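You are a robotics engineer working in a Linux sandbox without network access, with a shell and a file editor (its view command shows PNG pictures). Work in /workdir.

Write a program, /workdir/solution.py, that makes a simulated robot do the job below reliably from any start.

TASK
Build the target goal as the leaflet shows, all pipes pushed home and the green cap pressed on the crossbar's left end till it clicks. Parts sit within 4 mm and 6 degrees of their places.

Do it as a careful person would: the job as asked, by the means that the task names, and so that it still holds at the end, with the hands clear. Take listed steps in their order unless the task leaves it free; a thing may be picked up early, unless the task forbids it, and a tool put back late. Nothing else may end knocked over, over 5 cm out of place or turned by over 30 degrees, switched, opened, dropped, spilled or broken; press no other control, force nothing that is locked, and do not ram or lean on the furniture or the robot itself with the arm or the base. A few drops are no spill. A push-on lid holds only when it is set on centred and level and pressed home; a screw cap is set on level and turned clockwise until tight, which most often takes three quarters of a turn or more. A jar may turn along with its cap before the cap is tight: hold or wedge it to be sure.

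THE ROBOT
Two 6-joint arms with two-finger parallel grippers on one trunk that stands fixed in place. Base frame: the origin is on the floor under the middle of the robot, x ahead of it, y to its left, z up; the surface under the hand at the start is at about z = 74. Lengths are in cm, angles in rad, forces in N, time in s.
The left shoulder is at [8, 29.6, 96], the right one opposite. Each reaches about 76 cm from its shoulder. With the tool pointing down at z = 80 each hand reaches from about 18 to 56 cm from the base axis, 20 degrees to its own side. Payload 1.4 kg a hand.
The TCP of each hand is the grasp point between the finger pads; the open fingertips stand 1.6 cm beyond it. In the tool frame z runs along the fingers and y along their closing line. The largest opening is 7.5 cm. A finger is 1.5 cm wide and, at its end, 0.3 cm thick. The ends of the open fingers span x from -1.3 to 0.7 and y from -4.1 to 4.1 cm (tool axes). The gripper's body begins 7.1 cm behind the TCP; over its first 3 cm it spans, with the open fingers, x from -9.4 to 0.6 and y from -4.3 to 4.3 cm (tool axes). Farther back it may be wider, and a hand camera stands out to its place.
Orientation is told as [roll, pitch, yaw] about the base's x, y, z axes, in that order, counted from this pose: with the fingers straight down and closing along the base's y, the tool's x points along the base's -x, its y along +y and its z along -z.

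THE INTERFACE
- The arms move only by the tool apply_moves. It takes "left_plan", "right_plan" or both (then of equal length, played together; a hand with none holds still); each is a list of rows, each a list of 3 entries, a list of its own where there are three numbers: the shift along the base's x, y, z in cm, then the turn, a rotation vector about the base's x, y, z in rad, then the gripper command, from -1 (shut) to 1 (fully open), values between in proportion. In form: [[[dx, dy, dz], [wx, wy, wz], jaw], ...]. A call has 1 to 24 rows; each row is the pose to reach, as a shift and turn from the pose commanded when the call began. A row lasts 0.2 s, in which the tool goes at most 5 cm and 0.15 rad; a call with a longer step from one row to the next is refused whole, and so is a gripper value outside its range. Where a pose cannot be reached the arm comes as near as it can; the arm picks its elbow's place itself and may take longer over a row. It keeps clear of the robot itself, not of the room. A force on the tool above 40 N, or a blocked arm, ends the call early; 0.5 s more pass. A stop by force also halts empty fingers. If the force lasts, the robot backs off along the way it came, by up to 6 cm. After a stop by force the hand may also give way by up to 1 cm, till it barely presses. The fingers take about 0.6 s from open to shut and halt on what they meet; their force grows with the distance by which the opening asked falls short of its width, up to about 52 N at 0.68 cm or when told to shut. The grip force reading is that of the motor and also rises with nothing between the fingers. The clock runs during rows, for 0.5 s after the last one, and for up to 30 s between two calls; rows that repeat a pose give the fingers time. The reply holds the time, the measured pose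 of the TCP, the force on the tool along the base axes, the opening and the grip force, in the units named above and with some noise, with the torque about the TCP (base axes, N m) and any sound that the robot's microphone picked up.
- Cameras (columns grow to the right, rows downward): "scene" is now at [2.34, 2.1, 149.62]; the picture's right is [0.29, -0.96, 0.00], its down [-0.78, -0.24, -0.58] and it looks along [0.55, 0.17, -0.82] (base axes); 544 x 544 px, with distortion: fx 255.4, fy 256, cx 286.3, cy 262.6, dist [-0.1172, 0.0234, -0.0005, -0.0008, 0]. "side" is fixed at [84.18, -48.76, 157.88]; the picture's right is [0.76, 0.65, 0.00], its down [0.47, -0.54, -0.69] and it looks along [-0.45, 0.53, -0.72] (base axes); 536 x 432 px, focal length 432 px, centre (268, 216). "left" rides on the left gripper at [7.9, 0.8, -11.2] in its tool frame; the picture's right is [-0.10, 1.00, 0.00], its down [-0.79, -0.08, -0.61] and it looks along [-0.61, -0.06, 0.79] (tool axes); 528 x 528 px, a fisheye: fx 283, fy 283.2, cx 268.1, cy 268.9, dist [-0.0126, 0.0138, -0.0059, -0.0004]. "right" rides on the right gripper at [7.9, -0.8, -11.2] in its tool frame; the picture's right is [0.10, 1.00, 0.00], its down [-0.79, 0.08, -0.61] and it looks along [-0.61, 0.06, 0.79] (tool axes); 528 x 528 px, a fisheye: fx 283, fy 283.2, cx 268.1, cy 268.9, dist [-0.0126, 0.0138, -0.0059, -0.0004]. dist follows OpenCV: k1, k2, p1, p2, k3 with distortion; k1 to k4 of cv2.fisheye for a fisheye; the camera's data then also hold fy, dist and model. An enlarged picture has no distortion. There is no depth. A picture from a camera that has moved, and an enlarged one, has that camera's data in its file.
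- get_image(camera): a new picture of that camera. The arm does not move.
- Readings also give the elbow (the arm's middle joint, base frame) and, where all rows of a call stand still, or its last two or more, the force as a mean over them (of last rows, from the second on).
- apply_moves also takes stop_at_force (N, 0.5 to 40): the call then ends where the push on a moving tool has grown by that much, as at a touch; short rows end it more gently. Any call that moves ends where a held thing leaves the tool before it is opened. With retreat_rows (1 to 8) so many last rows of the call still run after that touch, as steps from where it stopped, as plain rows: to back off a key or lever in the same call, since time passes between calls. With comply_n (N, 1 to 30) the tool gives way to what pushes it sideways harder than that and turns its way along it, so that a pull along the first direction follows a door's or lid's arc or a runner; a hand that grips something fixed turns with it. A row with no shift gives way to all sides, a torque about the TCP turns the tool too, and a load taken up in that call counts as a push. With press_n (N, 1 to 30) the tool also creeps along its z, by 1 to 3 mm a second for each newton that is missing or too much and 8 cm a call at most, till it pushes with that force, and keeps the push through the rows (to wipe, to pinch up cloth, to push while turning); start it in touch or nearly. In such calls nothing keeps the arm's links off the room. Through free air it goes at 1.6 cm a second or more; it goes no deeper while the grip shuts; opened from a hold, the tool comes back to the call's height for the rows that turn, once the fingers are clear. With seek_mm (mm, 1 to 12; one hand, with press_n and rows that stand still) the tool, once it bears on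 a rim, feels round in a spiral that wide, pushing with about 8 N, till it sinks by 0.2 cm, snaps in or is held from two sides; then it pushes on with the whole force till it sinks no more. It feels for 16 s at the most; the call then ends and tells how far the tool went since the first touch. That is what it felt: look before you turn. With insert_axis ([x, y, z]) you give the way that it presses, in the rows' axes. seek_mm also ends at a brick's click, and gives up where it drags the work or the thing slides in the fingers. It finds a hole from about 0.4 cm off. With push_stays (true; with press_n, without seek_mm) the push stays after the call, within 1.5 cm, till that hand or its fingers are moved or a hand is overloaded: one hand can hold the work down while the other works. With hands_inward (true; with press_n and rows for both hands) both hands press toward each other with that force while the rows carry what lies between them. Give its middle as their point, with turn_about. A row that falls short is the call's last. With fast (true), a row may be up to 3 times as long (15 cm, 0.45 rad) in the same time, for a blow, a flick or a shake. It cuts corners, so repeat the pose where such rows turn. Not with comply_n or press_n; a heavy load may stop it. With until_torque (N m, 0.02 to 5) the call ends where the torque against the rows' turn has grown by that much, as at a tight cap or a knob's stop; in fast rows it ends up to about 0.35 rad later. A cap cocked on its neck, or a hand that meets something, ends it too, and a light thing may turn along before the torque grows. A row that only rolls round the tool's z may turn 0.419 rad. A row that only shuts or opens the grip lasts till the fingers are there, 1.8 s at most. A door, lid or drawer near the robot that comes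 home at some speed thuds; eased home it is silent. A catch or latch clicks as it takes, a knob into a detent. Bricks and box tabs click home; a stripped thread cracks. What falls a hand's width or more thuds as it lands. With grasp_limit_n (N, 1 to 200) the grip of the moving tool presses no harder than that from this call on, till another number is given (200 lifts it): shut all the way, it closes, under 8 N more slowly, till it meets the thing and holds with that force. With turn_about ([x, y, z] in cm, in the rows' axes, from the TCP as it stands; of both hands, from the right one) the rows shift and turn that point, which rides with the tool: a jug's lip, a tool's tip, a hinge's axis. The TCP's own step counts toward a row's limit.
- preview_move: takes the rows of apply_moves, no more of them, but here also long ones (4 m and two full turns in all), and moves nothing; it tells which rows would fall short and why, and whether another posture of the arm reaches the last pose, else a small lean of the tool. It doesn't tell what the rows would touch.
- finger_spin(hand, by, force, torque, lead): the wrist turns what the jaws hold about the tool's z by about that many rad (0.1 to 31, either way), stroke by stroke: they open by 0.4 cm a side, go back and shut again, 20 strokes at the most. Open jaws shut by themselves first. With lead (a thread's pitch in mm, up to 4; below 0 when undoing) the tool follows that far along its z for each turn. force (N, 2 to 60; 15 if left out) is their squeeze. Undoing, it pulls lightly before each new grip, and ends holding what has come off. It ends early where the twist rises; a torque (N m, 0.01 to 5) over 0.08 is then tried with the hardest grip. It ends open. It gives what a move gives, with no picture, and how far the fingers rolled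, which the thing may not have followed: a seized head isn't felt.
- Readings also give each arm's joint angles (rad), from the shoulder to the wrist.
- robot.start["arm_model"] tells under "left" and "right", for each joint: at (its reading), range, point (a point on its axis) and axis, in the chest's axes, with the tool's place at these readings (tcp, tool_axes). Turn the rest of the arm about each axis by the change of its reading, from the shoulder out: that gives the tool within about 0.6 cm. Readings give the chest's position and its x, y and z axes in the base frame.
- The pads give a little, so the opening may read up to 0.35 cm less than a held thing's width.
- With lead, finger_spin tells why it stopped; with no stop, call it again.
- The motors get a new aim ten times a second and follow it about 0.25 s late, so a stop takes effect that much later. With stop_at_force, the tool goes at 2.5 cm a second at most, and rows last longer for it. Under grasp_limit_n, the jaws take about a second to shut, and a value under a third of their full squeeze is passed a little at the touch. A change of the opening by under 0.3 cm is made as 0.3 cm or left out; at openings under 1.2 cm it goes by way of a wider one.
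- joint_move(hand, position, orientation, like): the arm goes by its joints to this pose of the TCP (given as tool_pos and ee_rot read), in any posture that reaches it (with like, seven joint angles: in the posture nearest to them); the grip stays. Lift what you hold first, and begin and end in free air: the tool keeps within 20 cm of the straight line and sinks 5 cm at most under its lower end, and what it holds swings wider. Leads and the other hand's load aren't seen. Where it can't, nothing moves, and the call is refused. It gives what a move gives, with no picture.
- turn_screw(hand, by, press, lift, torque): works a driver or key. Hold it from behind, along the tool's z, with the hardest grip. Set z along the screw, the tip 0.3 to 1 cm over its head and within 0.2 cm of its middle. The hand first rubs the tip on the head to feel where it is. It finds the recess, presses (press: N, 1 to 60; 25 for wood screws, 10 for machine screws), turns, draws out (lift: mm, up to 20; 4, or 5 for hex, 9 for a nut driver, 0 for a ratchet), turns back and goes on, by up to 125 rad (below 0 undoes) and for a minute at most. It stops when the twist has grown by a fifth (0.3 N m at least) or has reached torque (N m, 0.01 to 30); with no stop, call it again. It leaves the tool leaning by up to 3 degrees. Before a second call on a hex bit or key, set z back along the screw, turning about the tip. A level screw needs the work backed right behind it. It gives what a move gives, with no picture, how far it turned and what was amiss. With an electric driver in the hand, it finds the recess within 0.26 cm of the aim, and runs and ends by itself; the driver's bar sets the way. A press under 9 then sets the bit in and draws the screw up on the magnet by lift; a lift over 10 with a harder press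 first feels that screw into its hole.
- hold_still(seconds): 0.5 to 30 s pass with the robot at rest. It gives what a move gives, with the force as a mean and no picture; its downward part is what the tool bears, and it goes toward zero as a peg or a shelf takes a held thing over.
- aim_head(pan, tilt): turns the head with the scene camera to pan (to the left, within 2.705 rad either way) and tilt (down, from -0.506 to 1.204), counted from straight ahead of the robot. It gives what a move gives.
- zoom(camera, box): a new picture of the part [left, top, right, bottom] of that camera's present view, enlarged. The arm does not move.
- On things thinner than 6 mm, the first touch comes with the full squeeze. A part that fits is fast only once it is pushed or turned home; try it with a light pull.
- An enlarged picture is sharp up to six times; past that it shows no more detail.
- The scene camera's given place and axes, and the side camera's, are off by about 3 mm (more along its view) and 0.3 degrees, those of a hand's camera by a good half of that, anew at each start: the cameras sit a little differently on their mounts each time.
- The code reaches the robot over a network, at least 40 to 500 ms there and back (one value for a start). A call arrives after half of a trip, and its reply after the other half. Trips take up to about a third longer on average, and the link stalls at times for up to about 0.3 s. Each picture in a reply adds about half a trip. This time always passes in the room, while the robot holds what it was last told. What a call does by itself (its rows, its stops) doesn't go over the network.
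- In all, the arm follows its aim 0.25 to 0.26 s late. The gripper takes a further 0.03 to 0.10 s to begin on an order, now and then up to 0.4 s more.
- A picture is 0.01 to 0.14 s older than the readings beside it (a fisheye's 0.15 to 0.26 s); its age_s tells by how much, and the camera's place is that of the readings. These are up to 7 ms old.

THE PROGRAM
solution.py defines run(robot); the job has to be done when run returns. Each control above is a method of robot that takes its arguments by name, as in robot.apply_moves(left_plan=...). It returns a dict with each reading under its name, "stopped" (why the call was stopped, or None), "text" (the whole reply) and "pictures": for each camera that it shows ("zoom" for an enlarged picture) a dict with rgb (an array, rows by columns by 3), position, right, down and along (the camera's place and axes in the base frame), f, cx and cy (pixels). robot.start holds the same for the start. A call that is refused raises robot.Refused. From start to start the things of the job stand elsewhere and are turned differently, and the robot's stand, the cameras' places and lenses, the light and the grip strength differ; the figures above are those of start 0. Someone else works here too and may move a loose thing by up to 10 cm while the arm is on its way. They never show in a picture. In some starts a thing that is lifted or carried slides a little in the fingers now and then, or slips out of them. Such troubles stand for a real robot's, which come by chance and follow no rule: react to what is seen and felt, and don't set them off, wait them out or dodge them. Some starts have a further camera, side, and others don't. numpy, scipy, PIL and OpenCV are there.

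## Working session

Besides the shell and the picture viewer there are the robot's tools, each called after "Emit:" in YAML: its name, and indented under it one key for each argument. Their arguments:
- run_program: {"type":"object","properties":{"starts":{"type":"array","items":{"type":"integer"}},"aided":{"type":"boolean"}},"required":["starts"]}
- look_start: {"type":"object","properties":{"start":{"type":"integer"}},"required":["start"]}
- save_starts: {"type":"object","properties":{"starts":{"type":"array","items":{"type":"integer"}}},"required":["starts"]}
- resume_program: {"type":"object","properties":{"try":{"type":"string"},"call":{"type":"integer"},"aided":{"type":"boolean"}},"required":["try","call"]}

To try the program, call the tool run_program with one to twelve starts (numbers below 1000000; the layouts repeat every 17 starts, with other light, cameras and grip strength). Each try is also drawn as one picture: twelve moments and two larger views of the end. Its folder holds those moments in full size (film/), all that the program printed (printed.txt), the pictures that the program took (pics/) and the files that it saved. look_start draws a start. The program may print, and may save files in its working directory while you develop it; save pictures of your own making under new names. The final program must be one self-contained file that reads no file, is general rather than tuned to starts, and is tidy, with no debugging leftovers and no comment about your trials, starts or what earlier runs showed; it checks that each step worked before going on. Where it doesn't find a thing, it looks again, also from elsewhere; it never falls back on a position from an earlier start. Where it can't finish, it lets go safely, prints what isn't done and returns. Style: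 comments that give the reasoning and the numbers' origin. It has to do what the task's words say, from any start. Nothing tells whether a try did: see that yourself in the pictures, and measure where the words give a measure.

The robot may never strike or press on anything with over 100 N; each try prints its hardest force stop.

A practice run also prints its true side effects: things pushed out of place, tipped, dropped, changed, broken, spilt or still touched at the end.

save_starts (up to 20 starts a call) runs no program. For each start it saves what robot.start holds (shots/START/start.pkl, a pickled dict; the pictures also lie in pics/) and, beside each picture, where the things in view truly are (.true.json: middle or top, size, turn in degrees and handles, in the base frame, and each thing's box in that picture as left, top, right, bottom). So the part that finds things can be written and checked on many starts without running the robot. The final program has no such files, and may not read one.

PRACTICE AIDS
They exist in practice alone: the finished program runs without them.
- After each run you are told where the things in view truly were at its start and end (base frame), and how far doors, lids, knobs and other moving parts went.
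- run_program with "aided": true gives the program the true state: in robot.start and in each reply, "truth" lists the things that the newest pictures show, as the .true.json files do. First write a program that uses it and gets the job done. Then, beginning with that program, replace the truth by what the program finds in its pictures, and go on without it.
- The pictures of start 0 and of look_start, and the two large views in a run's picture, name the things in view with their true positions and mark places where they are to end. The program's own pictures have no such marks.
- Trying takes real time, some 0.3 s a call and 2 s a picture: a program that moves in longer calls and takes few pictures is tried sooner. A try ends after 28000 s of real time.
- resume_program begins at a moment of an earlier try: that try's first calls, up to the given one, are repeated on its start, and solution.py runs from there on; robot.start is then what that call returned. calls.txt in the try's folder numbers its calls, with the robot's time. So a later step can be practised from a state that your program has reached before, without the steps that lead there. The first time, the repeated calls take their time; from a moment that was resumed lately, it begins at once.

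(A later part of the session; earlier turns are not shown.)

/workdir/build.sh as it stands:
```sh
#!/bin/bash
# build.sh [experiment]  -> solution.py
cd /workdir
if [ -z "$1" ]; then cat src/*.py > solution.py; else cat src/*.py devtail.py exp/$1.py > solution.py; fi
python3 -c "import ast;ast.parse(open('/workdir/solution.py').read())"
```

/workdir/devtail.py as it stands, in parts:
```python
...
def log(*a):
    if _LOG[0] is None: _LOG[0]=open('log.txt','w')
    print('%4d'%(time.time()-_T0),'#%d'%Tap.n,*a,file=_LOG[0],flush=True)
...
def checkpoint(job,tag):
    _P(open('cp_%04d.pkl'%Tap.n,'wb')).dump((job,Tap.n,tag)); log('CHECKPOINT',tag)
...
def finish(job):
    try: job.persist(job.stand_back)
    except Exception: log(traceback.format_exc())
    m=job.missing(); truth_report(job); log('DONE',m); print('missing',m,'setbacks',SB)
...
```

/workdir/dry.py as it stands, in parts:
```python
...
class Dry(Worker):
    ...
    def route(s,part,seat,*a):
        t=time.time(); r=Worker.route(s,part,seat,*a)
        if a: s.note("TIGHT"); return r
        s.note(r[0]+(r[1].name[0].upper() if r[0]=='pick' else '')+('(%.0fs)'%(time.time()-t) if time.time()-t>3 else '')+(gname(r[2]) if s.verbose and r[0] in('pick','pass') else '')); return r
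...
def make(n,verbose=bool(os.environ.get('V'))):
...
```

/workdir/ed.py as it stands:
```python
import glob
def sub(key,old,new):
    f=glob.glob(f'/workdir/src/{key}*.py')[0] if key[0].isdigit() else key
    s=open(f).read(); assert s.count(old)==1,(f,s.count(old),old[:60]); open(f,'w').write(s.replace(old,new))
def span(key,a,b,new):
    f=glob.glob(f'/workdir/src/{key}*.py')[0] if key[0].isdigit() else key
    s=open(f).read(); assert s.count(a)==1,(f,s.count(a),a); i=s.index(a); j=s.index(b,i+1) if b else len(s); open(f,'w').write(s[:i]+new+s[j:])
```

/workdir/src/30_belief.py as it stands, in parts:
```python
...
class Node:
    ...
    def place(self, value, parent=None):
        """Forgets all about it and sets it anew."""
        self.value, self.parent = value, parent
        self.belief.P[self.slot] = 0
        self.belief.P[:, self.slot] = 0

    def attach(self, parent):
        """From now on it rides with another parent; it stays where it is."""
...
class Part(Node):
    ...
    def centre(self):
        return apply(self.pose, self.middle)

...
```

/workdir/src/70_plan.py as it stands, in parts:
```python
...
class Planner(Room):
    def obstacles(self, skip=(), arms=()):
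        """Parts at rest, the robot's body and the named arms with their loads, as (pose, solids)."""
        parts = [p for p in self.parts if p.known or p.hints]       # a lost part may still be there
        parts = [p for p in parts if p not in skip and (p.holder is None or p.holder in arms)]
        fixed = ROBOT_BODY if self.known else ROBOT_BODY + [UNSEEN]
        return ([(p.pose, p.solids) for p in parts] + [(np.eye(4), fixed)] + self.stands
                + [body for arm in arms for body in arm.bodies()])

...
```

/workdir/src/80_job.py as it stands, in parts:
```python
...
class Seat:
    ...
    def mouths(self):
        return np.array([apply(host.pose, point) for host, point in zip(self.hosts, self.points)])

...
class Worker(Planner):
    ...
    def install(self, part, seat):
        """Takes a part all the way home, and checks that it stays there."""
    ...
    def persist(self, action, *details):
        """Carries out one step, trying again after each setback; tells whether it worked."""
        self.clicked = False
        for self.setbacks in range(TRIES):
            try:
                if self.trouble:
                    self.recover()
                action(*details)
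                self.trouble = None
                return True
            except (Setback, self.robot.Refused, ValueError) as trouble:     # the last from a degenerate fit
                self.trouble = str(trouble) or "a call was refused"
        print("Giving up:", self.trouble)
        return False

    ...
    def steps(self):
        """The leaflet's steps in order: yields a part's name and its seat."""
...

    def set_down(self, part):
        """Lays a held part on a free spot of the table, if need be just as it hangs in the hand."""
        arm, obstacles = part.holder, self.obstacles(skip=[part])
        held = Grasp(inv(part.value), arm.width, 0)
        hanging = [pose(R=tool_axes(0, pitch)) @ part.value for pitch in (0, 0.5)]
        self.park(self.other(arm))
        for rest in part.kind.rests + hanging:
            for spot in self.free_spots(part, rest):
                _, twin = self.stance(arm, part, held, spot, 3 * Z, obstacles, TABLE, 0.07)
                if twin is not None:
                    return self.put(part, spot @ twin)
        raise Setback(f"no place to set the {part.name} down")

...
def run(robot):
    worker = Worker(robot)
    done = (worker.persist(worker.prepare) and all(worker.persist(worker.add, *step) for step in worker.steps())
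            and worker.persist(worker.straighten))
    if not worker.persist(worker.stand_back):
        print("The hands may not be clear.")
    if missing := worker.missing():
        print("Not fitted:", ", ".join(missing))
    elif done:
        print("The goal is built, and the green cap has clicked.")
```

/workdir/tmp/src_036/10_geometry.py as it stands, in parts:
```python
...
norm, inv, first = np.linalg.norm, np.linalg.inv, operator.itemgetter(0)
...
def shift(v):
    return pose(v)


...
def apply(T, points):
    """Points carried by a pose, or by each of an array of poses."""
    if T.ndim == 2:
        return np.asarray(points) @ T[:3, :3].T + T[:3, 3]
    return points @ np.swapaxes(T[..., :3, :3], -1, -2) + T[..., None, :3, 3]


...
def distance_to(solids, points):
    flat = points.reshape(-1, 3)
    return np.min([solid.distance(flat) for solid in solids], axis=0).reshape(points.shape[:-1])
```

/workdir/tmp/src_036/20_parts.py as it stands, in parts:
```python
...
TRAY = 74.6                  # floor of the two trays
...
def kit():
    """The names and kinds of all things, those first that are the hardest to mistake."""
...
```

```bash
cd /workdir; sed -n 213,319p src/70_plan.py; grep -n "def cap_grasps" -B22 -A25 src/20_parts.py; python3 - 036_start114 600 3 299 320 337 < tmp/pp.py
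```

```text
        for flat in np.argsort(costs, axis=None)[:12]:
            i, k = np.unravel_index(flat, costs.shape)
            if leeway[i, k] < spare + 0.06:
                break
            if (self.clearance(giver, offers[i:i + 1], held.width, obstacles, load) < (2.5, 81, 81)).any():
                continue
            around = obstacles + giver.bodies(offers[i])[1:]
            if (self.clearance(taker, q[i, k], grasp.width + FINGER_ROOM, around) > (1.5, 80, 80)).all():
                limbs = taker.bodies(q[i, k, 0])[1:]
                if self.clearance(giver, offers[i:i + 1], held.width, limbs, load)[0, 0] > 1:
                    return costs[i, k], offers[i], part.kind.twins[twins[k]]
        return np.inf, None, None

    @functools.lru_cache
    def offers(self, arm):
        """Random easy postures that hold something out between the two shoulders."""
        rng = np.random.default_rng(1)
        places = rng.uniform((25, -10, 86), (46, 10, 112), (12000, 3))
        tools = pose(places, Rotation.from_quat(rng.normal(size=(len(places), 4))).as_matrix())
        q = arm.inverse(np.stack([tools, backed(tools)], 1))
        return q[arm.leeway(q).min(axis=1) > 0.25, 0][:500]

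    def useful_grasps(self, part):
        """The grasps in which only the fingers' pads meet the part. Those that have been tried on it
        cost more, so that no step goes wrong in the same way over and over."""
        result = []
        for grasp in part.kind.grasps:
            fingers = fingers_skin(round(grasp.width + FINGER_ROOM, 1))
            tools = np.array([backed(grasp.tool, by) for by in (0, 2, STANDOFF)])
            if (distance_to(part.solids, apply(tools, fingers)).min() > 0.3
                    and distance_to(self.left.palm, apply(inv(tools), part.skin)).min() > 0.8):
                tries = sum(tool is grasp.tool for tool in part.tried)
                result.append(grasp._replace(cost=grasp.cost + tries ** 2))
        return result

    def route(self, part, seat, margin=0.14):
        """The next move on the cheapest way of a part to its seat:
        ("pick", arm, grasp, twin), ("pass", posture, grasp, twin), ("put", pose) or ("fit", twin)."""
        holds = [(arm, grasp) for arm in self.arms for grasp in self.useful_grasps(part)]
        spots = self.free_spots(part, UPRIGHT) if part.reach < 6.2 and "target" not in part.name else []
        nodes = [part.holder and (part.holder, Grasp(inv(part.value), part.holder.width, 0)), None, *holds, *spots]
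        obstacles = self.obstacles(skip=[part])
        costs, moves = np.full((len(nodes),) * 2, np.inf), {}
        in_hand = [i for i, node in enumerate(nodes) if isinstance(node, tuple)]

        def spare(i):
            """A planned grasp needs more to spare than the present one, as it won't come out exactly."""
            return margin if i else margin / 2

        for i in in_hand:
            arm, grasp = nodes[i]
            if not part.holder:
                costs[0, i], twin = self.stance(arm, part, grasp, part.pose, self.lift(part), obstacles,
                                                self.floor(part), spare(0))
                moves[0, i] = "pick", arm, grasp, twin
            if arm.name in seat.hands:
                costs[i, 1], twin = self.stance(arm, part, grasp, seat.pose, seat.lift, obstacles,
                                                spare=spare(i), push=seat.force)
                moves[i, 1] = "fit", twin
            for j in in_hand:
                if j and nodes[j][0] is not arm:
                    costs[i, j] = REGRASP + 2 + nodes[j][1].cost
            for j, spot in enumerate(spots, 2 + len(holds)):
                cost, twin = self.stance(arm, part, grasp, spot, 3 * Z, obstacles, TABLE + 0.9, spare(i))
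                if twin is not None:
                    costs[i, j], costs[j, i] = cost + REGRASP, cost if i else np.inf
                    moves[i, j] = "put", spot @ twin

        def true_cost(i, j):
            if i in in_hand and j in in_hand:
                cost, posture, twin = self.meeting(nodes[i][0], part, nodes[i][1], nodes[j][1], spare(i))
                moves[i, j] = "pass", posture, nodes[j][1], twin
                return costs[i, j] + max(cost - 1.8, 0)
            return costs[i, j]

        path = cheapest_path(costs, true_cost)
        if path:
            return moves[0, path[1]]
        if margin > 0.1:
            return self.route(part, seat, 0.05)
        if part.hints:           # it may have been mistaken for something else
            part.lose()
        raise Setback(f"no way to bring the {part.name} to its place")

    @staticmethod
    def lift(part):
        """How a part is lifted clear of its pegs, holder or cradles."""
        return Z * (8 if part.name == "net" else 4.5)

    @staticmethod
    def floor(part):
        """The height of the table or tray on which a part lies."""
        return min(apply(part.pose, part.skin)[:, 2].min(), TRAY)

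    def free_spots(self, part, rest):
        """Poses on the bare table in front of the frame where a part can be set down."""
        points = apply(rest, part.skin)
        rest = shift((*-apply(rest, part.middle)[:2], TABLE - points[:, 2].min())) @ rest
        yaws = (0,) if part.round and abs(rest[2, 2]) > 0.5 else (-45, 0, 45, 90)
        for x, y in itertools.product((-14, -17, -11), (0, 4, -4)):
            spots = [pose((*self.frame.centre[:2] + (x, y), 0), rot(Z * yaw * DEG)) @ rest for yaw in yaws]
            spots = [spot for spot in spots if all(distance_to(solids, apply(inv(T) @ spot, part.skin)).min() > 2
                                                   for T, solids in self.obstacles(skip=[part]))]
            if spots:
                return spots
        return []
```

View /workdir/tmp/m.png

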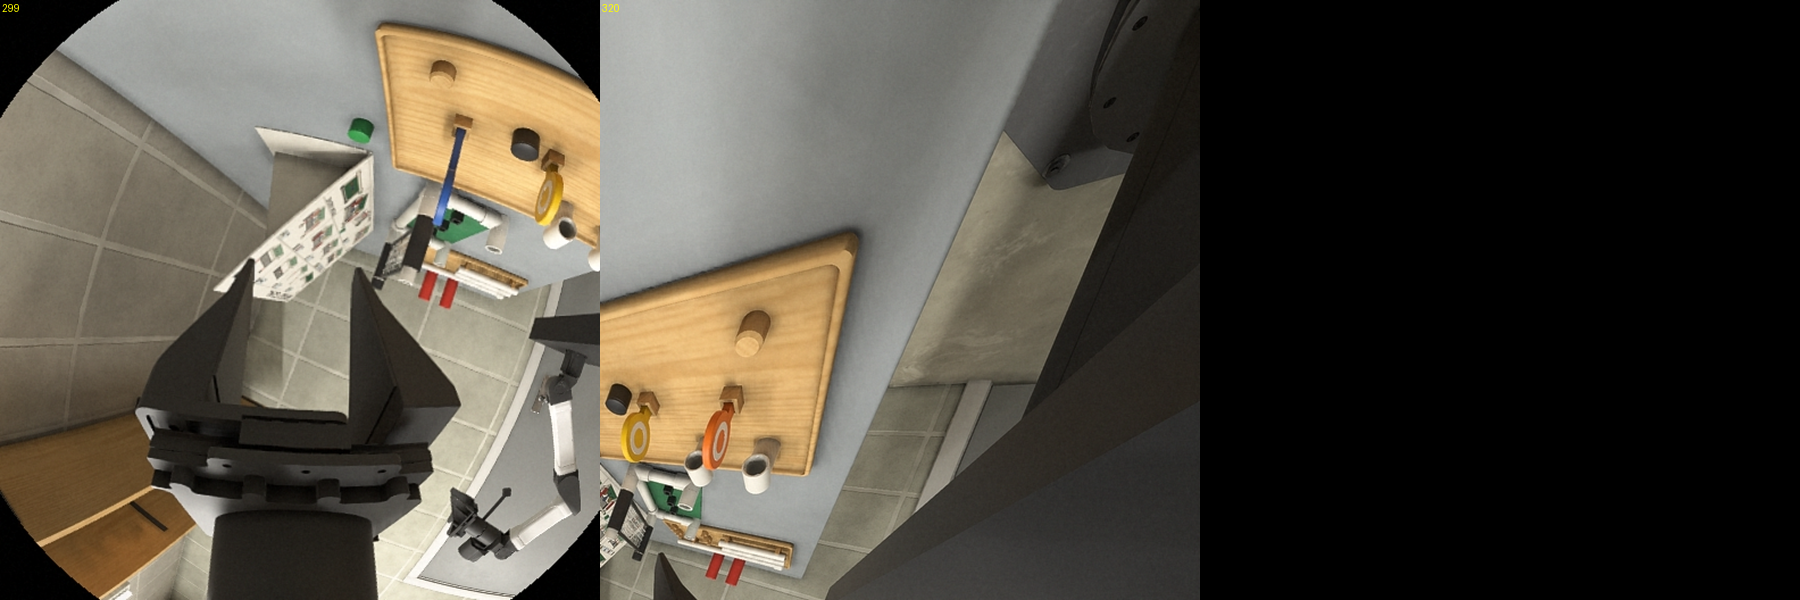

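```bash
cd /workdir; python3 - <<'E'
from ed import *
sub('80','''    def set_down(self, part):''','''    def assemble(self):
        """Carries out all steps, and tells whether they worked. A black cap that has been moved in
        among the targets may be out of reach till they are gone; nothing is built on it, so it can wait."""
        put_off = []
        for name, seat in self.steps():
            if not self.persist(self.add, name, seat):
                if name != "black cap" or any(arm.part for arm in self.arms):
                    return False
                put_off.append((name, seat))
        return all(self.persist(self.add, *step) for step in put_off)

    def set_down(self, part):''')
sub('80','''    done = (worker.persist(worker.prepare) and all(worker.persist(worker.add, *step) for step in worker.steps())
            and worker.persist(worker.straighten))
''','''    done = worker.persist(worker.prepare) and worker.assemble() and worker.persist(worker.straighten)
''')
sub('80','''print("Giving up:", self.trouble)''','''print("A step keeps failing:", self.trouble)''')
E
cat > tmp/g6.py <<'E'
from dry import *
np.set_printoptions(precision=1)
rng=np.random.default_rng(int(sys.argv[1]))
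for n in range(int(sys.argv[1]),17,2):
    job=make(n); out=[]; later=[]
    for i,(name,seat) in enumerate(job.steps()):
        part=min([p for p in job.parts if p.name==name and not p.fitted],key=lambda p:norm(p.centre-seat.mouths[0]))
        T0=part.pose
        for k in range({3:4,10:1,12:1,15:2}.get(i,0)):
            while 1:
                a=rng.uniform(0,7); d=rng.uniform(4,10)*np.array([np.cos(a),np.sin(a),0]); T=shift(d)@T0
                if name!='green cap': T[2,3]=TRAY
                if min(distance_to(s,apply(inv(P)@T,part.skin)).min() for P,s in job.obstacles(skip=[part]))>1 and T[0,3]>20: break
            part.place(T); job.out=[]
            try: job.route(part,seat); out.append('t' if 'TIGHT' in job.out else '.')
            except Setback: out.append(' %s%s%s '%(name,part.centre[:2],d[:2]))
        out.append('|'*(i in(3,10,12,15))); part.place(T0)
        if i==3+n%2: later=[part,seat]; part.name='x'; continue
        part.place(seat.pose); part.fitted=True; part.seat=seat; part.attach(job.frame)
    later[0].name='black cap'; job.out=[]
    try: job.install(*later); out.append(' late ok %s'%job.out)
    except Setback as e: out.append(' late '+str(e))
    print(n,''.join(out),flush=True)
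E
(timeout 570 python3 - 0 < tmp/g6.py > tmp/o0.txt 2>&1 &  timeout 570 python3 - 1 < tmp/g6.py > tmp/o1.txt 2>&1; wait); cat tmp/o0.txt tmp/o1.txt
```

```text
0 . black cap[ 59.6 -17.7][ 7.9 -5.3]  black cap[ 47.9 -19.9][-3.8 -7.5] .|.|.|..| late ok ['pickL', 'fit', '24/85']
2 ....|.|.|..| late ok ['pickR', 'fit', '18/78']
4 .t black cap[ 43.7 -42.3][-3.6 -9.3] .|.|.|..| late ok ['pickR', 'fit', '19/87']
6 ....|.|.|..| late ok ['pickR', 'fit', '19/88', '27N']
8 ....|.|.|. green cap[ 76.5 -27.8][8.5 2.7] | late ok ['pickR', 'fit', '18/84', '27N']
10 ...t|.|.|. green cap[ 69.8 -27.1][ 8.8 -1.1] | late ok ['pickR', 'fit', '18/84', '27N']
12 ....|.|.|. green cap[ 75.6 -15.1][8.6 0.4] | late ok ['pickR', 'put', 'pickL', 'fit', '24/82']
14 ....|.|.| green cap[ 74.6 -16.4][7.6 3.6]  green cap[ 72.2 -16.3][5.2 3.7] | late ok ['pickR', 'put', 'pickL', 'fit', '24/84']
16 ....|.|.|..| late ok ['pickR', 'put', 'pickL', 'fit', '25/87', '26N']
1 ....|.|.|..| late ok ['pickR', 'fit', '24/89']
3 . black cap[ 49.3 -41.1][-3.  -8.1]  black cap[ 48.4 -41.7][-3.9 -8.7] .|.|.|..| late ok ['pickR', 'fit', '25/80']
5 ....|.|.|..| late ok ['pickR', 'fit', '24/76']
7  black cap[ 68.2 -33.5][ 3.3 -4.1] tt.|.|.| green cap[ 82.3 -27.7][5.8 5.3] .| late ok ['pickR', 'fit', '25/81', '27N']
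9 ....|.|.|..| late ok ['pickR', 'fit', '24/78']
11 ....|.|.|..| late ok ['pickR', 'fit', '24/86']
13 ....|.|.|..| late ok ['pickR', 'fit', '25/88']
15 ....|.|.|..| late ok ['pickR', 'fit', '25/74']
```

```bash
cd /workdir; for d in runs/01[3-9]* runs/02[0-6]* runs/036*; do [ -f $d/log.txt ] || continue; grep -E "LOST|left the tool|slipped|search .* True" $d/log.txt | awk '{n=substr($2,2)+0} n>30' | sed -E -e 's/^ *[0-9]+ //' -e 's/ z \[.*//' -e 's/(REPLY|SETBACK).*/SLIP/' -e 's/search .* True/->/' | tr -s ' ' | tr '\n' ' ' | cut -c1-260 | sed "s|^|$(basename $d) |" | grep . ; done
```

```text
022_start49 #651 LOST tee [ 28.56 -27.88 76.99] #657 -> [49.2 6.78 76.02] 
023_start50 #225 LOST black cap [ 57.2 -27.8 75.36] #233 -> [ 50.02 -29.7 75.24] 
023_start51 #694 LOST tee [ 31.42 -13.01 76.98] #700 -> [ 31.78 -19.38 76.95] 
024_start53 #736 SLIP #736 SLIP #738 LOST crossbar [ 23.39 -32.03 98.02] #766 -> [ 22.05 -20.93 78.85] #780 LOST crossbar [ 21.25 -23.64 79.17] #800 -> [32.02 0.6 91.85] 
024_start59 #828 LOST green cap [30.27 -5.46 75.17] #834 -> [30.64 3.09 75.16] 
025_start61 #871 LOST green cap [31.7 -6.4 74.87] #877 -> [27.47 -1.56 75.14] 
025_start84 #974 SLIP #974 SLIP #976 LOST green cap [42.35 -3.35 95.18] #1207 -> [49.09 3.64 74.38] #1207 LOST green cap [49.09 3.64 74.38] 
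026_start78 #290 LOST blue target [ 54.59 -36.78 80.09] #297 -> [ 53.98 -37.65 79.79] #862 SLIP #862 SLIP #864 LOST green cap [ 29.69 4.19 105.01] #872 -> [ 28.96 -14.73 74.74] #963 SLIP #963 SLIP #965 LOST green cap [28.96 -3.36 95.49] 
036_start104 #687 LOST tee [ 26.85 -22.94 76.93] #693 -> [ 34.09 -26.89 76.68] 
036_start105 #291 LOST tee [ 57.95 -57.79 76.1 ] #349 -> [ 38.9 -33.27 76.5 ] 
036_start108 #606 SLIP #606 SLIP #608 LOST pad [41.59 41.12 83.85] #616 -> [46.83 47.35 75.75] #937 SLIP #937 SLIP #939 LOST green cap [31.78 -3.24 83.52] #947 -> [41.87 -4.18 75.26] 
036_start111 #651 LOST tee [ 43.56 -28.39 76.95] #657 -> [ 51.23 -31.26 76.59] 
036_start114 #288 LOST black cap [ 45.56 -14.02 75.4 ] #300 -> [ 48.14 -22.61 75.22] #300 LOST black cap [ 48.14 -22.61 75.22] #311 -> [ 48.41 -22.28 75.11] #311 LOST black cap [ 48.41 -22.28 75.11] #320 -> [ 48.41 -22.58 75.19] 
036_start117 #899 SLIP #899 SLIP #901 LOST green cap [28.79 -5.32 79.48] #909 -> [27.58 -5.7 75.2 ] 
```

```bash
cd /workdir; cat > exp/f1.py <<'E'
_add=Worker.add; DONE=[0]
def add(job,name,seat):
    if not job.setbacks: log('STEP',DONE[0],name)
    _add(job,name,seat); DONE[0]+=1; checkpoint(job,DONE[0])
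Worker.add=add
def experiment(robot,job,tag):
    if job is None:
        job=Worker(robot); job.persist(job.prepare); tag=0
        checkpoint(job,0)
    for p,(n,k) in zip(job.parts,kit()): p.kind=k
    DONE[0]=tag; job.trouble=None
    Worker.steps=lambda s:itertools.islice(_steps(s),tag,None)
    print(job.assemble() and job.persist(job.straighten))
    finish(job)
_steps=Worker.steps
E
./build.sh f1; df -h /workdir | tail -1
```

```text
/dev/vda        252G  7.1G   75G   9% /
```

Emit:
run_program:
  starts: [119,123,126,127,129,130,132,133,135]

```text
start 119: the program ran to its end; ended at 1885 s after 1000 calls; force stops 0; side effects: none; picture: runs/038_start119/film.png
truly, at the start (base frame, cm): goal frame middle [54.4, 10.5, 76.9], turned -85.0 degrees; long pipe middle [36.3, 37.6, 76.9], turned -90.0 degrees; short pipe middle [54.8, 37.6, 76.9], turned -90.0 degrees; post pad middle [35.1, 54.7, 79.5], turned -30.0 degrees; tee fitting middle [31.8, -13.0, 77.3], turned -90.0 degrees; slip cap middle [46.3, -13.0, 75.7], turned -90.0 degrees; long pipe middle [36.3, 32.1, 76.9], turned -90.0 degrees; short pipe middle [54.8, 32.1, 76.9], turned -90.0 degrees; post pad middle [56.9, 49.9, 80.1], turned -101.0 degrees; tee fitting middle [39.3, -13.0, 77.3], turned -90.0 degrees; slip cap middle [51.7, -12.4, 75.7], turned 61.0 degrees; net panel middle [44.8, -28.5, 78.6], turned 0.0 degrees; yellow target middle [44.8, -21.5, 78.4], turned -90.0 degrees; blue target middle [54.8, -21.5, 80.4], turned -90.0 degrees; orange target middle [34.8, -21.5, 78.4], turned -90.0 degrees; crossbar middle [44.8, 43.1, 76.9], turned -90.0 degrees
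truly, at the end (base frame, cm): goal frame middle [54.5, 10.5, 76.9], turned -85.0 degrees; long pipe middle [49.6, -2.5, 85.4], turned -73.0 degrees; short pipe middle [61.6, -1.5, 83.4], turned -40.0 degrees; post pad middle [49.6, -2.5, 85.4], turned -146.0 degrees; tee fitting middle [49.6, -2.5, 94.2], turned -86.0 degrees; slip cap middle [61.6, -1.5, 89.2], turned -35.0 degrees; long pipe middle [47.3, 22.4, 85.4], turned 163.0 degrees; short pipe middle [59.3, 23.5, 83.4], turned 160.0 degrees; post pad middle [47.3, 22.4, 85.4], turned -140.0 degrees; tee fitting middle [47.3, 22.3, 94.2], turned -85.0 degrees; slip cap middle [59.2, 23.5, 89.2], turned 35.0 degrees; net panel middle [60.5, 11.0, 83.9], turned 96.0 degrees; yellow target middle [53.3, 17.2, 78.2], turned -85.0 degrees; blue target middle [53.9, 10.4, 80.2], turned -85.0 degrees; orange target middle [54.6, 3.6, 78.2], turned -85.0 degrees; crossbar middle [48.4, 9.8, 95.3], turned -175.0 degrees
True
missing [] setbacks [936, 989]

start 123: the program ran to its end; ended at 1756 s after 967 calls; force stops 0; side effects: none; picture: runs/038_start123/film.png
truly, at the start (base frame, cm): goal frame middle [43.9, -10.4, 76.9], turned -94.0 degrees; long pipe middle [30.8, 16.4, 76.9], turned -87.0 degrees; short pipe middle [49.3, 17.3, 76.9], turned -87.0 degrees; post pad middle [52.3, 36.9, 79.5], turned 70.0 degrees; tee fitting middle [26.8, -33.0, 77.3], turned -90.0 degrees; slip cap middle [41.3, -33.0, 75.7], turned -90.0 degrees; long pipe middle [31.1, 10.9, 76.9], turned -87.0 degrees; short pipe middle [49.6, 11.8, 76.9], turned -87.0 degrees; post pad middle [48.5, 28.7, 80.1], turned -15.0 degrees; tee fitting middle [34.3, -33.0, 77.3], turned -90.0 degrees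; slip cap middle [47.3, -33.0, 75.7], turned -90.0 degrees; net panel middle [44.3, -56.6, 78.0], turned -5.0 degrees; yellow target middle [39.8, -41.5, 78.4], turned -90.0 degrees; blue target middle [49.8, -41.5, 80.4], turned -90.0 degrees; orange target middle [29.8, -41.5, 78.4], turned -90.0 degrees; crossbar middle [39.1, 22.3, 76.9], turned -87.0 degrees
truly, at the end (base frame, cm): goal frame middle [43.9, -10.4, 76.9], turned -94.0 degrees; long pipe middle [37.1, -22.4, 85.4], turned -121.0 degrees; short pipe middle [49.1, -23.2, 83.4], turned 58.0 degrees; post pad middle [37.0, -22.5, 85.4], turned -13.0 degrees; tee fitting middle [37.0, -22.4, 94.2], turned 86.0 degrees; slip cap middle [49.1, -23.2, 89.2], turned -40.0 degrees; long pipe middle [38.5, 2.5, 85.4], turned -18.0 degrees; short pipe middle [50.6, 1.7, 83.4], turned 137.0 degrees; post pad middle [38.6, 2.5, 85.4], turned -52.0 degrees; tee fitting middle [38.4, 2.5, 94.2], turned -93.0 degrees; slip cap middle [50.6, 1.8, 89.2], turned -77.0 degrees; net panel middle [49.8, -10.7, 83.9], turned 87.0 degrees; yellow target middle [43.7, -3.6, 78.2], turned -93.0 degrees; blue target middle [43.3, -10.3, 80.2], turned -94.0 degrees; orange target middle [42.9, -17.1, 78.2], turned 86.0 degrees; crossbar middle [37.7, -10.0, 95.3], turned -3.0 degrees
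True
missing [] setbacks [956]

start 126: the program ran to its end; ended at 2521 s after 1261 calls; force stops 0; side effects: none; picture: runs/038_start126/film.png
truly, at the start (base frame, cm): goal frame middle [58.7, -6.1, 76.9], turned -90.0 degrees; long pipe middle [46.3, 22.6, 76.9], turned -90.0 degrees; short pipe middle [64.8, 22.6, 76.9], turned -90.0 degrees; post pad middle [39.6, 34.8, 80.1], turned 162.0 degrees; tee fitting middle [41.8, -28.0, 77.3], turned -90.0 degrees; slip cap middle [58.7, -32.5, 75.7], turned 1.0 degrees; long pipe middle [46.3, 17.1, 76.9], turned -90.0 degrees; short pipe middle [64.8, 17.1, 76.9], turned -90.0 degrees; post pad middle [44.8, 42.0, 79.5], turned -136.0 degrees; tee fitting middle [49.3, -28.0, 77.3], turned -90.0 degrees; slip cap middle [64.9, -29.4, 75.7], turned -173.0 degrees; net panel middle [54.8, -43.5, 78.6], turned 0.0 degrees; yellow target middle [54.8, -36.5, 78.4], turned -90.0 degrees; blue target middle [64.8, -36.5, 80.4], turned -90.0 degrees; orange target middle [44.8, -36.5, 78.4], turned -90.0 degrees; crossbar middle [54.8, 28.1, 76.9], turned -90.0 degrees
truly, at the end (base frame, cm): goal frame middle [58.5, -6.1, 76.9], turned -89.0 degrees; long pipe middle [52.7, -18.6, 85.4], turned 66.0 degrees; short pipe middle [64.7, -18.5, 83.4], turned -106.0 degrees; post pad middle [52.4, 6.3, 85.4], turned 74.0 degrees; tee fitting middle [52.7, -18.6, 94.2], turned -89.0 degrees; slip cap middle [64.7, -18.5, 89.2], turned -7.0 degrees; long pipe middle [52.4, 6.3, 85.4], turned 144.0 degrees; short pipe middle [64.4, 6.5, 83.4], turned -109.0 degrees; post pad middle [52.7, -18.6, 85.4], turned 157.0 degrees; tee fitting middle [52.4, 6.2, 94.2], turned -90.0 degrees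; slip cap middle [64.4, 6.5, 89.2], turned -64.0 degrees; net panel middle [64.5, -6.0, 83.9], turned 91.0 degrees; yellow target middle [57.9, 0.8, 78.2], turned -89.0 degrees; blue target middle [58.0, -6.1, 80.2], turned -89.0 degrees; orange target middle [58.1, -12.9, 78.2], turned -90.0 degrees; crossbar middle [52.5, -6.6, 95.3], turned -179.0 degrees
True
missing [] setbacks [117, 275, 1125, 1169, 1250]

start 127: the program ran to its end; ended at 2003 s after 928 calls; force stops 0; side effects: none; picture: runs/038_start127/film.png
truly, at the start (base frame, cm): goal frame middle [44.8, -5.4, 76.9], turned -95.0 degrees; long pipe middle [36.1, 21.1, 76.9], turned -90.0 degrees; short pipe middle [54.6, 21.2, 76.9], turned -90.0 degrees; post pad middle [46.1, 42.3, 79.5], turned -55.0 degrees; tee fitting middle [31.8, -28.0, 77.3], turned -90.0 degrees; slip cap middle [50.0, -33.0, 75.7], turned 169.0 degrees; long pipe middle [36.1, 15.6, 76.9], turned -90.0 degrees; short pipe middle [54.6, 15.7, 76.9], turned -90.0 degrees; post pad middle [38.5, 40.8, 79.5], turned -112.0 degrees; tee fitting middle [39.3, -28.0, 77.3], turned -90.0 degrees; slip cap middle [52.3, -28.0, 75.7], turned -90.0 degrees; net panel middle [44.8, -43.5, 78.6], turned 0.0 degrees; yellow target middle [44.8, -36.5, 78.4], turned -90.0 degrees; blue target middle [54.8, -36.5, 80.4], turned -90.0 degrees; orange target middle [34.8, -36.5, 78.4], turned -90.0 degrees; crossbar middle [44.6, 26.6, 76.9], turned -90.0 degrees
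truly, at the end (base frame, cm): goal frame middle [44.8, -5.4, 76.9], turned -95.0 degrees; long pipe middle [37.7, -17.4, 85.4], turned 54.0 degrees; short pipe middle [49.6, -18.4, 83.4], turned -175.0 degrees; post pad middle [37.7, -17.3, 85.4], turned -123.0 degrees; tee fitting middle [37.7, -17.3, 94.2], turned -95.0 degrees; slip cap middle [49.7, -18.4, 89.2], turned -100.0 degrees; long pipe middle [39.8, 7.6, 85.4], turned 137.0 degrees; short pipe middle [51.8, 6.5, 83.4], turned 134.0 degrees; post pad middle [39.9, 7.5, 85.4], turned -164.0 degrees; tee fitting middle [39.7, 7.6, 94.2], turned -95.0 degrees; slip cap middle [51.9, 6.5, 89.2], turned -77.0 degrees; net panel middle [50.7, -6.0, 83.9], turned 85.0 degrees; yellow target middle [44.9, 1.3, 78.2], turned -95.0 degrees; blue target middle [44.3, -5.4, 80.2], turned -95.0 degrees; orange target middle [43.6, -12.2, 78.2], turned 85.0 degrees; crossbar middle [38.7, -5.0, 95.3], turned -5.0 degrees
True
missing [] setbacks [918]

start 129: the program ran to its end; ended at 2014 s after 1088 calls; force stops 1, the hardest at 40 N; side effects: none; picture: runs/038_start129/film.png
truly, at the start (base frame, cm): goal frame middle [46.0, -6.0, 76.9], turned -96.0 degrees; long pipe middle [37.5, 23.1, 76.9], turned -90.0 degrees; short pipe middle [56.0, 23.2, 76.9], turned -90.0 degrees; post pad middle [32.5, 34.3, 80.1], turned 24.0 degrees; tee fitting middle [31.8, -28.0, 77.3], turned -90.0 degrees; slip cap middle [44.7, -28.4, 75.7], turned 167.0 degrees; long pipe middle [37.5, 17.6, 76.9], turned -90.0 degrees; short pipe middle [56.0, 17.7, 76.9], turned -90.0 degrees; post pad middle [42.4, 34.8, 80.1], turned 175.0 degrees; tee fitting middle [39.3, -28.0, 77.3], turned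 -90.0 degrees; slip cap middle [50.2, -32.4, 75.7], turned 180.0 degrees; net panel middle [44.8, -43.5, 78.6], turned 0.0 degrees; yellow target middle [44.8, -36.5, 78.4], turned -90.0 degrees; blue target middle [54.8, -36.5, 80.4], turned -90.0 degrees; orange target middle [34.8, -36.5, 78.4], turned -90.0 degrees; crossbar middle [45.9, 28.7, 76.9], turned -90.0 degrees
truly, at the end (base frame, cm): goal frame middle [46.0, -6.0, 76.9], turned -96.0 degrees; long pipe middle [38.8, -17.9, 85.4], turned 73.0 degrees; short pipe middle [50.8, -19.0, 83.4], turned -175.0 degrees; post pad middle [38.9, -17.8, 85.4], turned -91.0 degrees; tee fitting middle [41.3, 7.1, 94.2], turned -95.0 degrees; slip cap middle [53.2, 5.9, 89.2], turned 137.0 degrees; long pipe middle [41.3, 7.1, 85.4], turned 135.0 degrees; short pipe middle [53.2, 5.9, 83.4], turned 134.0 degrees; post pad middle [41.2, 7.0, 85.4], turned 100.0 degrees; tee fitting middle [38.8, -17.8, 94.2], turned -96.0 degrees; slip cap middle [50.8, -19.0, 89.2], turned -69.0 degrees; net panel middle [52.0, -6.6, 83.9], turned 84.0 degrees; yellow target middle [46.2, 0.8, 78.2], turned -96.0 degrees; blue target middle [45.5, -6.0, 80.2], turned -96.0 degrees; orange target middle [44.8, -12.8, 78.2], turned 84.0 degrees; crossbar middle [40.0, -5.5, 95.3], turned -5.0 degrees
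True
missing [] setbacks [403, 682, 688, 802, 1032, 1077]

start 130: the program ran to its end; ended at 1871 s after 1109 calls; force stops 0; side effects: none; picture: runs/038_start130/film.png
truly, at the start (base frame, cm): goal frame middle [44.1, -4.6, 76.9], turned -94.0 degrees; long pipe middle [31.3, 22.6, 76.9], turned -90.0 degrees; short pipe middle [49.8, 22.6, 76.9], turned -90.0 degrees; post pad middle [24.4, 34.9, 80.1], turned 165.0 degrees; tee fitting middle [26.8, -28.0, 77.3], turned -90.0 degrees; slip cap middle [41.2, -29.9, 75.7], turned -139.0 degrees; long pipe middle [31.3, 17.1, 76.9], turned -90.0 degrees; short pipe middle [49.8, 17.1, 76.9], turned -90.0 degrees; post pad middle [35.9, 41.3, 79.5], turned 13.0 degrees; tee fitting middle [34.3, -28.0, 77.3], turned -90.0 degrees; slip cap middle [47.3, -28.0, 75.7], turned -90.0 degrees; net panel middle [39.8, -43.5, 78.6], turned 0.0 degrees; yellow target middle [39.8, -36.5, 78.4], turned -90.0 degrees; blue target middle [49.8, -36.5, 80.4], turned -90.0 degrees; orange target middle [29.8, -36.5, 78.4], turned -90.0 degrees; crossbar middle [39.8, 28.1, 76.9], turned -90.0 degrees
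truly, at the end (base frame, cm): goal frame middle [44.1, 0.0, 76.9], turned -102.0 degrees; long pipe middle [35.8, -10.7, 85.4], turned -79.0 degrees; short pipe middle [47.4, -13.5, 83.4], turned 61.0 degrees; post pad middle [40.9, 13.4, 85.4], turned 38.0 degrees; tee fitting middle [35.9, -10.3, 94.2], turned -101.0 degrees; slip cap middle [47.3, -13.5, 89.2], turned -81.0 degrees; long pipe middle [40.9, 13.5, 85.4], turned -130.0 degrees; short pipe middle [52.7, 11.0, 83.4], turned 127.0 degrees; post pad middle [35.8, -10.7, 85.4], turned -121.0 degrees; tee fitting middle [40.9, 13.5, 94.2], turned -103.0 degrees; slip cap middle [52.6, 10.9, 89.2], turned -19.0 degrees; net panel middle [49.9, -1.3, 83.9], turned 78.0 degrees; yellow target middle [45.0, 6.7, 78.2], turned -102.0 degrees; blue target middle [43.6, 0.1, 80.2], turned -102.0 degrees; orange target middle [42.2, -6.6, 78.2], turned 78.0 degrees; crossbar middle [31.8, 0.5, 75.9], turned 4.0 degrees
A step keeps failing: the crossbar sticks
False
missing ['crossbar', 'green cap'] setbacks [782, 841, 918, 951, 984, 1016, 1049, 1094]

start 132: the program ran to its end; ended at 1750 s after 998 calls; force stops 0; side effects: none; picture: runs/038_start132/film.png
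truly, at the start (base frame, cm): goal frame middle [40.5, -4.7, 76.9], turned -103.0 degrees; long pipe middle [31.3, 22.6, 76.9], turned -90.0 degrees; short pipe middle [49.8, 22.6, 76.9], turned -90.0 degrees; post pad middle [31.2, 40.9, 79.5], turned 164.0 degrees; tee fitting middle [26.8, -28.0, 77.3], turned -90.0 degrees; slip cap middle [41.3, -28.0, 75.7], turned -90.0 degrees; long pipe middle [31.3, 17.1, 76.9], turned -90.0 degrees; short pipe middle [49.8, 17.1, 76.9], turned -90.0 degrees; post pad middle [45.0, 33.9, 80.1], turned -11.0 degrees; tee fitting middle [34.3, -28.0, 77.3], turned -90.0 degrees; slip cap middle [45.4, -32.9, 75.7], turned 69.0 degrees; net panel middle [39.8, -43.5, 78.6], turned 0.0 degrees; yellow target middle [39.8, -36.5, 78.4], turned -90.0 degrees; blue target middle [49.8, -36.5, 80.4], turned -90.0 degrees; orange target middle [29.8, -36.5, 78.4], turned -90.0 degrees; crossbar middle [39.8, 28.1, 76.9], turned -90.0 degrees
truly, at the end (base frame, cm): goal frame middle [40.5, -4.7, 76.9], turned -103.0 degrees; long pipe middle [31.9, -15.6, 85.4], turned 160.0 degrees; short pipe middle [43.6, -18.2, 83.4], turned -167.0 degrees; post pad middle [31.9, -15.6, 85.4], turned 32.0 degrees; tee fitting middle [31.8, -15.6, 94.2], turned -103.0 degrees; slip cap middle [49.1, 6.2, 89.2], turned -16.0 degrees; long pipe middle [37.3, 8.8, 85.4], turned 174.0 degrees; short pipe middle [49.1, 6.2, 83.4], turned -11.0 degrees; post pad middle [37.3, 8.8, 85.4], turned -42.0 degrees; tee fitting middle [37.3, 8.9, 94.2], turned -102.0 degrees; slip cap middle [43.6, -18.3, 89.2], turned -110.0 degrees; net panel middle [46.3, -6.1, 83.9], turned 77.0 degrees; yellow target middle [41.4, 2.0, 78.2], turned -102.0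 degrees; blue target middle [39.9, -4.6, 80.2], turned -102.0 degrees; orange target middle [38.4, -11.3, 78.2], turned 77.0 degrees; crossbar middle [34.5, -3.5, 95.3], turned -13.0 degrees
True
missing [] setbacks [943, 986]

start 133: the program ran to its end; ended at 1877 s after 985 calls; force stops 0; side effects: none; picture: runs/038_start133/film.png
truly, at the start (base frame, cm): goal frame middle [46.5, 4.9, 76.9], turned -99.0 degrees; long pipe middle [38.6, 32.4, 76.9], turned -91.0 degrees; short pipe middle [57.1, 32.1, 76.9], turned -91.0 degrees; post pad middle [38.3, 51.3, 79.5], turned 27.0 degrees; tee fitting middle [31.8, -18.0, 77.3], turned -90.0 degrees; slip cap middle [46.3, -18.0, 75.7], turned -90.0 degrees; long pipe middle [38.5, 26.9, 76.9], turned -91.0 degrees; short pipe middle [57.0, 26.6, 76.9], turned -91.0 degrees; post pad middle [49.7, 52.3, 79.5], turned 68.0 degrees; tee fitting middle [39.3, -18.0, 77.3], turned -90.0 degrees; slip cap middle [48.5, -23.9, 75.7], turned 111.0 degrees; net panel middle [44.8, -33.5, 78.6], turned 0.0 degrees; yellow target middle [44.8, -26.5, 78.4], turned -90.0 degrees; blue target middle [54.8, -26.5, 80.4], turned -90.0 degrees; orange target middle [34.8, -26.5, 78.4], turned -90.0 degrees; crossbar middle [47.2, 37.8, 76.9], turned -91.0 degrees
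truly, at the end (base frame, cm): goal frame middle [46.5, 4.9, 76.9], turned -99.0 degrees; long pipe middle [38.6, -6.5, 85.4], turned 118.0 degrees; short pipe middle [50.5, -8.4, 83.4], turned -162.0 degrees; post pad middle [42.4, 18.2, 85.4], turned -23.0 degrees; tee fitting middle [38.6, -6.5, 94.2], turned -99.0 degrees; slip cap middle [54.3, 16.3, 89.2], turned -114.0 degrees; long pipe middle [42.3, 18.2, 85.4], turned 148.0 degrees; short pipe middle [54.3, 16.4, 83.4], turned 145.0 degrees; post pad middle [38.7, -6.4, 85.4], turned -15.0 degrees; tee fitting middle [42.3, 18.2, 94.2], turned -98.0 degrees; slip cap middle [50.6, -8.4, 89.2], turned -173.0 degrees; net panel middle [52.4, 3.9, 83.9], turned 82.0 degrees; yellow target middle [47.0, 11.7, 78.2], turned -99.0 degrees; blue target middle [46.0, 5.0, 80.2], turned -98.0 degrees; orange target middle [44.9, -1.7, 78.2], turned -99.0 degrees; crossbar middle [40.4, 5.8, 95.3], turned 172.0 degrees
True
missing [] setbacks [973]

start 135: the program ran to its end; ended at 2149 s after 1012 calls; force stops 0; side effects: none; picture: runs/038_start135/film.png
truly, at the start (base frame, cm): goal frame middle [54.8, -5.1, 76.9], turned -89.0 degrees; long pipe middle [41.3, 22.6, 76.9], turned -90.0 degrees; short pipe middle [59.8, 22.6, 76.9], turned -90.0 degrees; post pad middle [36.9, 33.7, 80.1], turned 73.0 degrees; tee fitting middle [36.8, -28.0, 77.3], turned -90.0 degrees; slip cap middle [53.3, -33.9, 75.7], turned -104.0 degrees; long pipe middle [41.3, 17.1, 76.9], turned -90.0 degrees; short pipe middle [59.8, 17.1, 76.9], turned -90.0 degrees; post pad middle [51.8, 41.7, 79.5], turned -112.0 degrees; tee fitting middle [44.3, -28.0, 77.3], turned -90.0 degrees;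 slip cap middle [57.3, -28.0, 75.7], turned -90.0 degrees; net panel middle [49.2, -50.3, 78.0], turned 176.0 degrees; yellow target middle [49.8, -36.5, 78.4], turned -90.0 degrees; blue target middle [59.8, -36.5, 80.4], turned -90.0 degrees; orange target middle [39.8, -36.5, 78.4], turned -90.0 degrees; crossbar middle [49.8, 28.1, 76.9], turned -90.0 degrees
truly, at the end (base frame, cm): goal frame middle [54.8, -5.1, 76.9], turned -89.0 degrees; long pipe middle [49.0, -17.7, 85.4], turned 63.0 degrees; short pipe middle [61.0, -17.5, 83.4], turned -166.0 degrees; post pad middle [48.6, 7.4, 85.4], turned -17.0 degrees; tee fitting middle [49.0, -17.7, 94.2], turned -89.0 degrees; slip cap middle [61.1, -17.5, 89.2], turned -43.0 degrees; long pipe middle [48.6, 7.3, 85.4], turned 141.0 degrees; short pipe middle [60.6, 7.5, 83.4], turned 4.0 degrees; post pad middle [49.1, -17.7, 85.4], turned -176.0 degrees; tee fitting middle [48.6, 7.4, 94.2], turned -89.0 degrees; slip cap middle [60.6, 7.5, 89.2], turned 124.0 degrees; net panel middle [60.9, -5.0, 83.9], turned -89.0 degrees; yellow target middle [54.2, 1.6, 78.2], turned -89.0 degrees; blue target middle [54.3, -5.2, 80.2], turned -89.0 degrees; orange target middle [54.5, -11.9, 78.2], turned -89.0 degrees; crossbar middle [48.8, -5.3, 95.3], turned -179.0 degrees
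True
missing [] setbacks [209, 1000]
```

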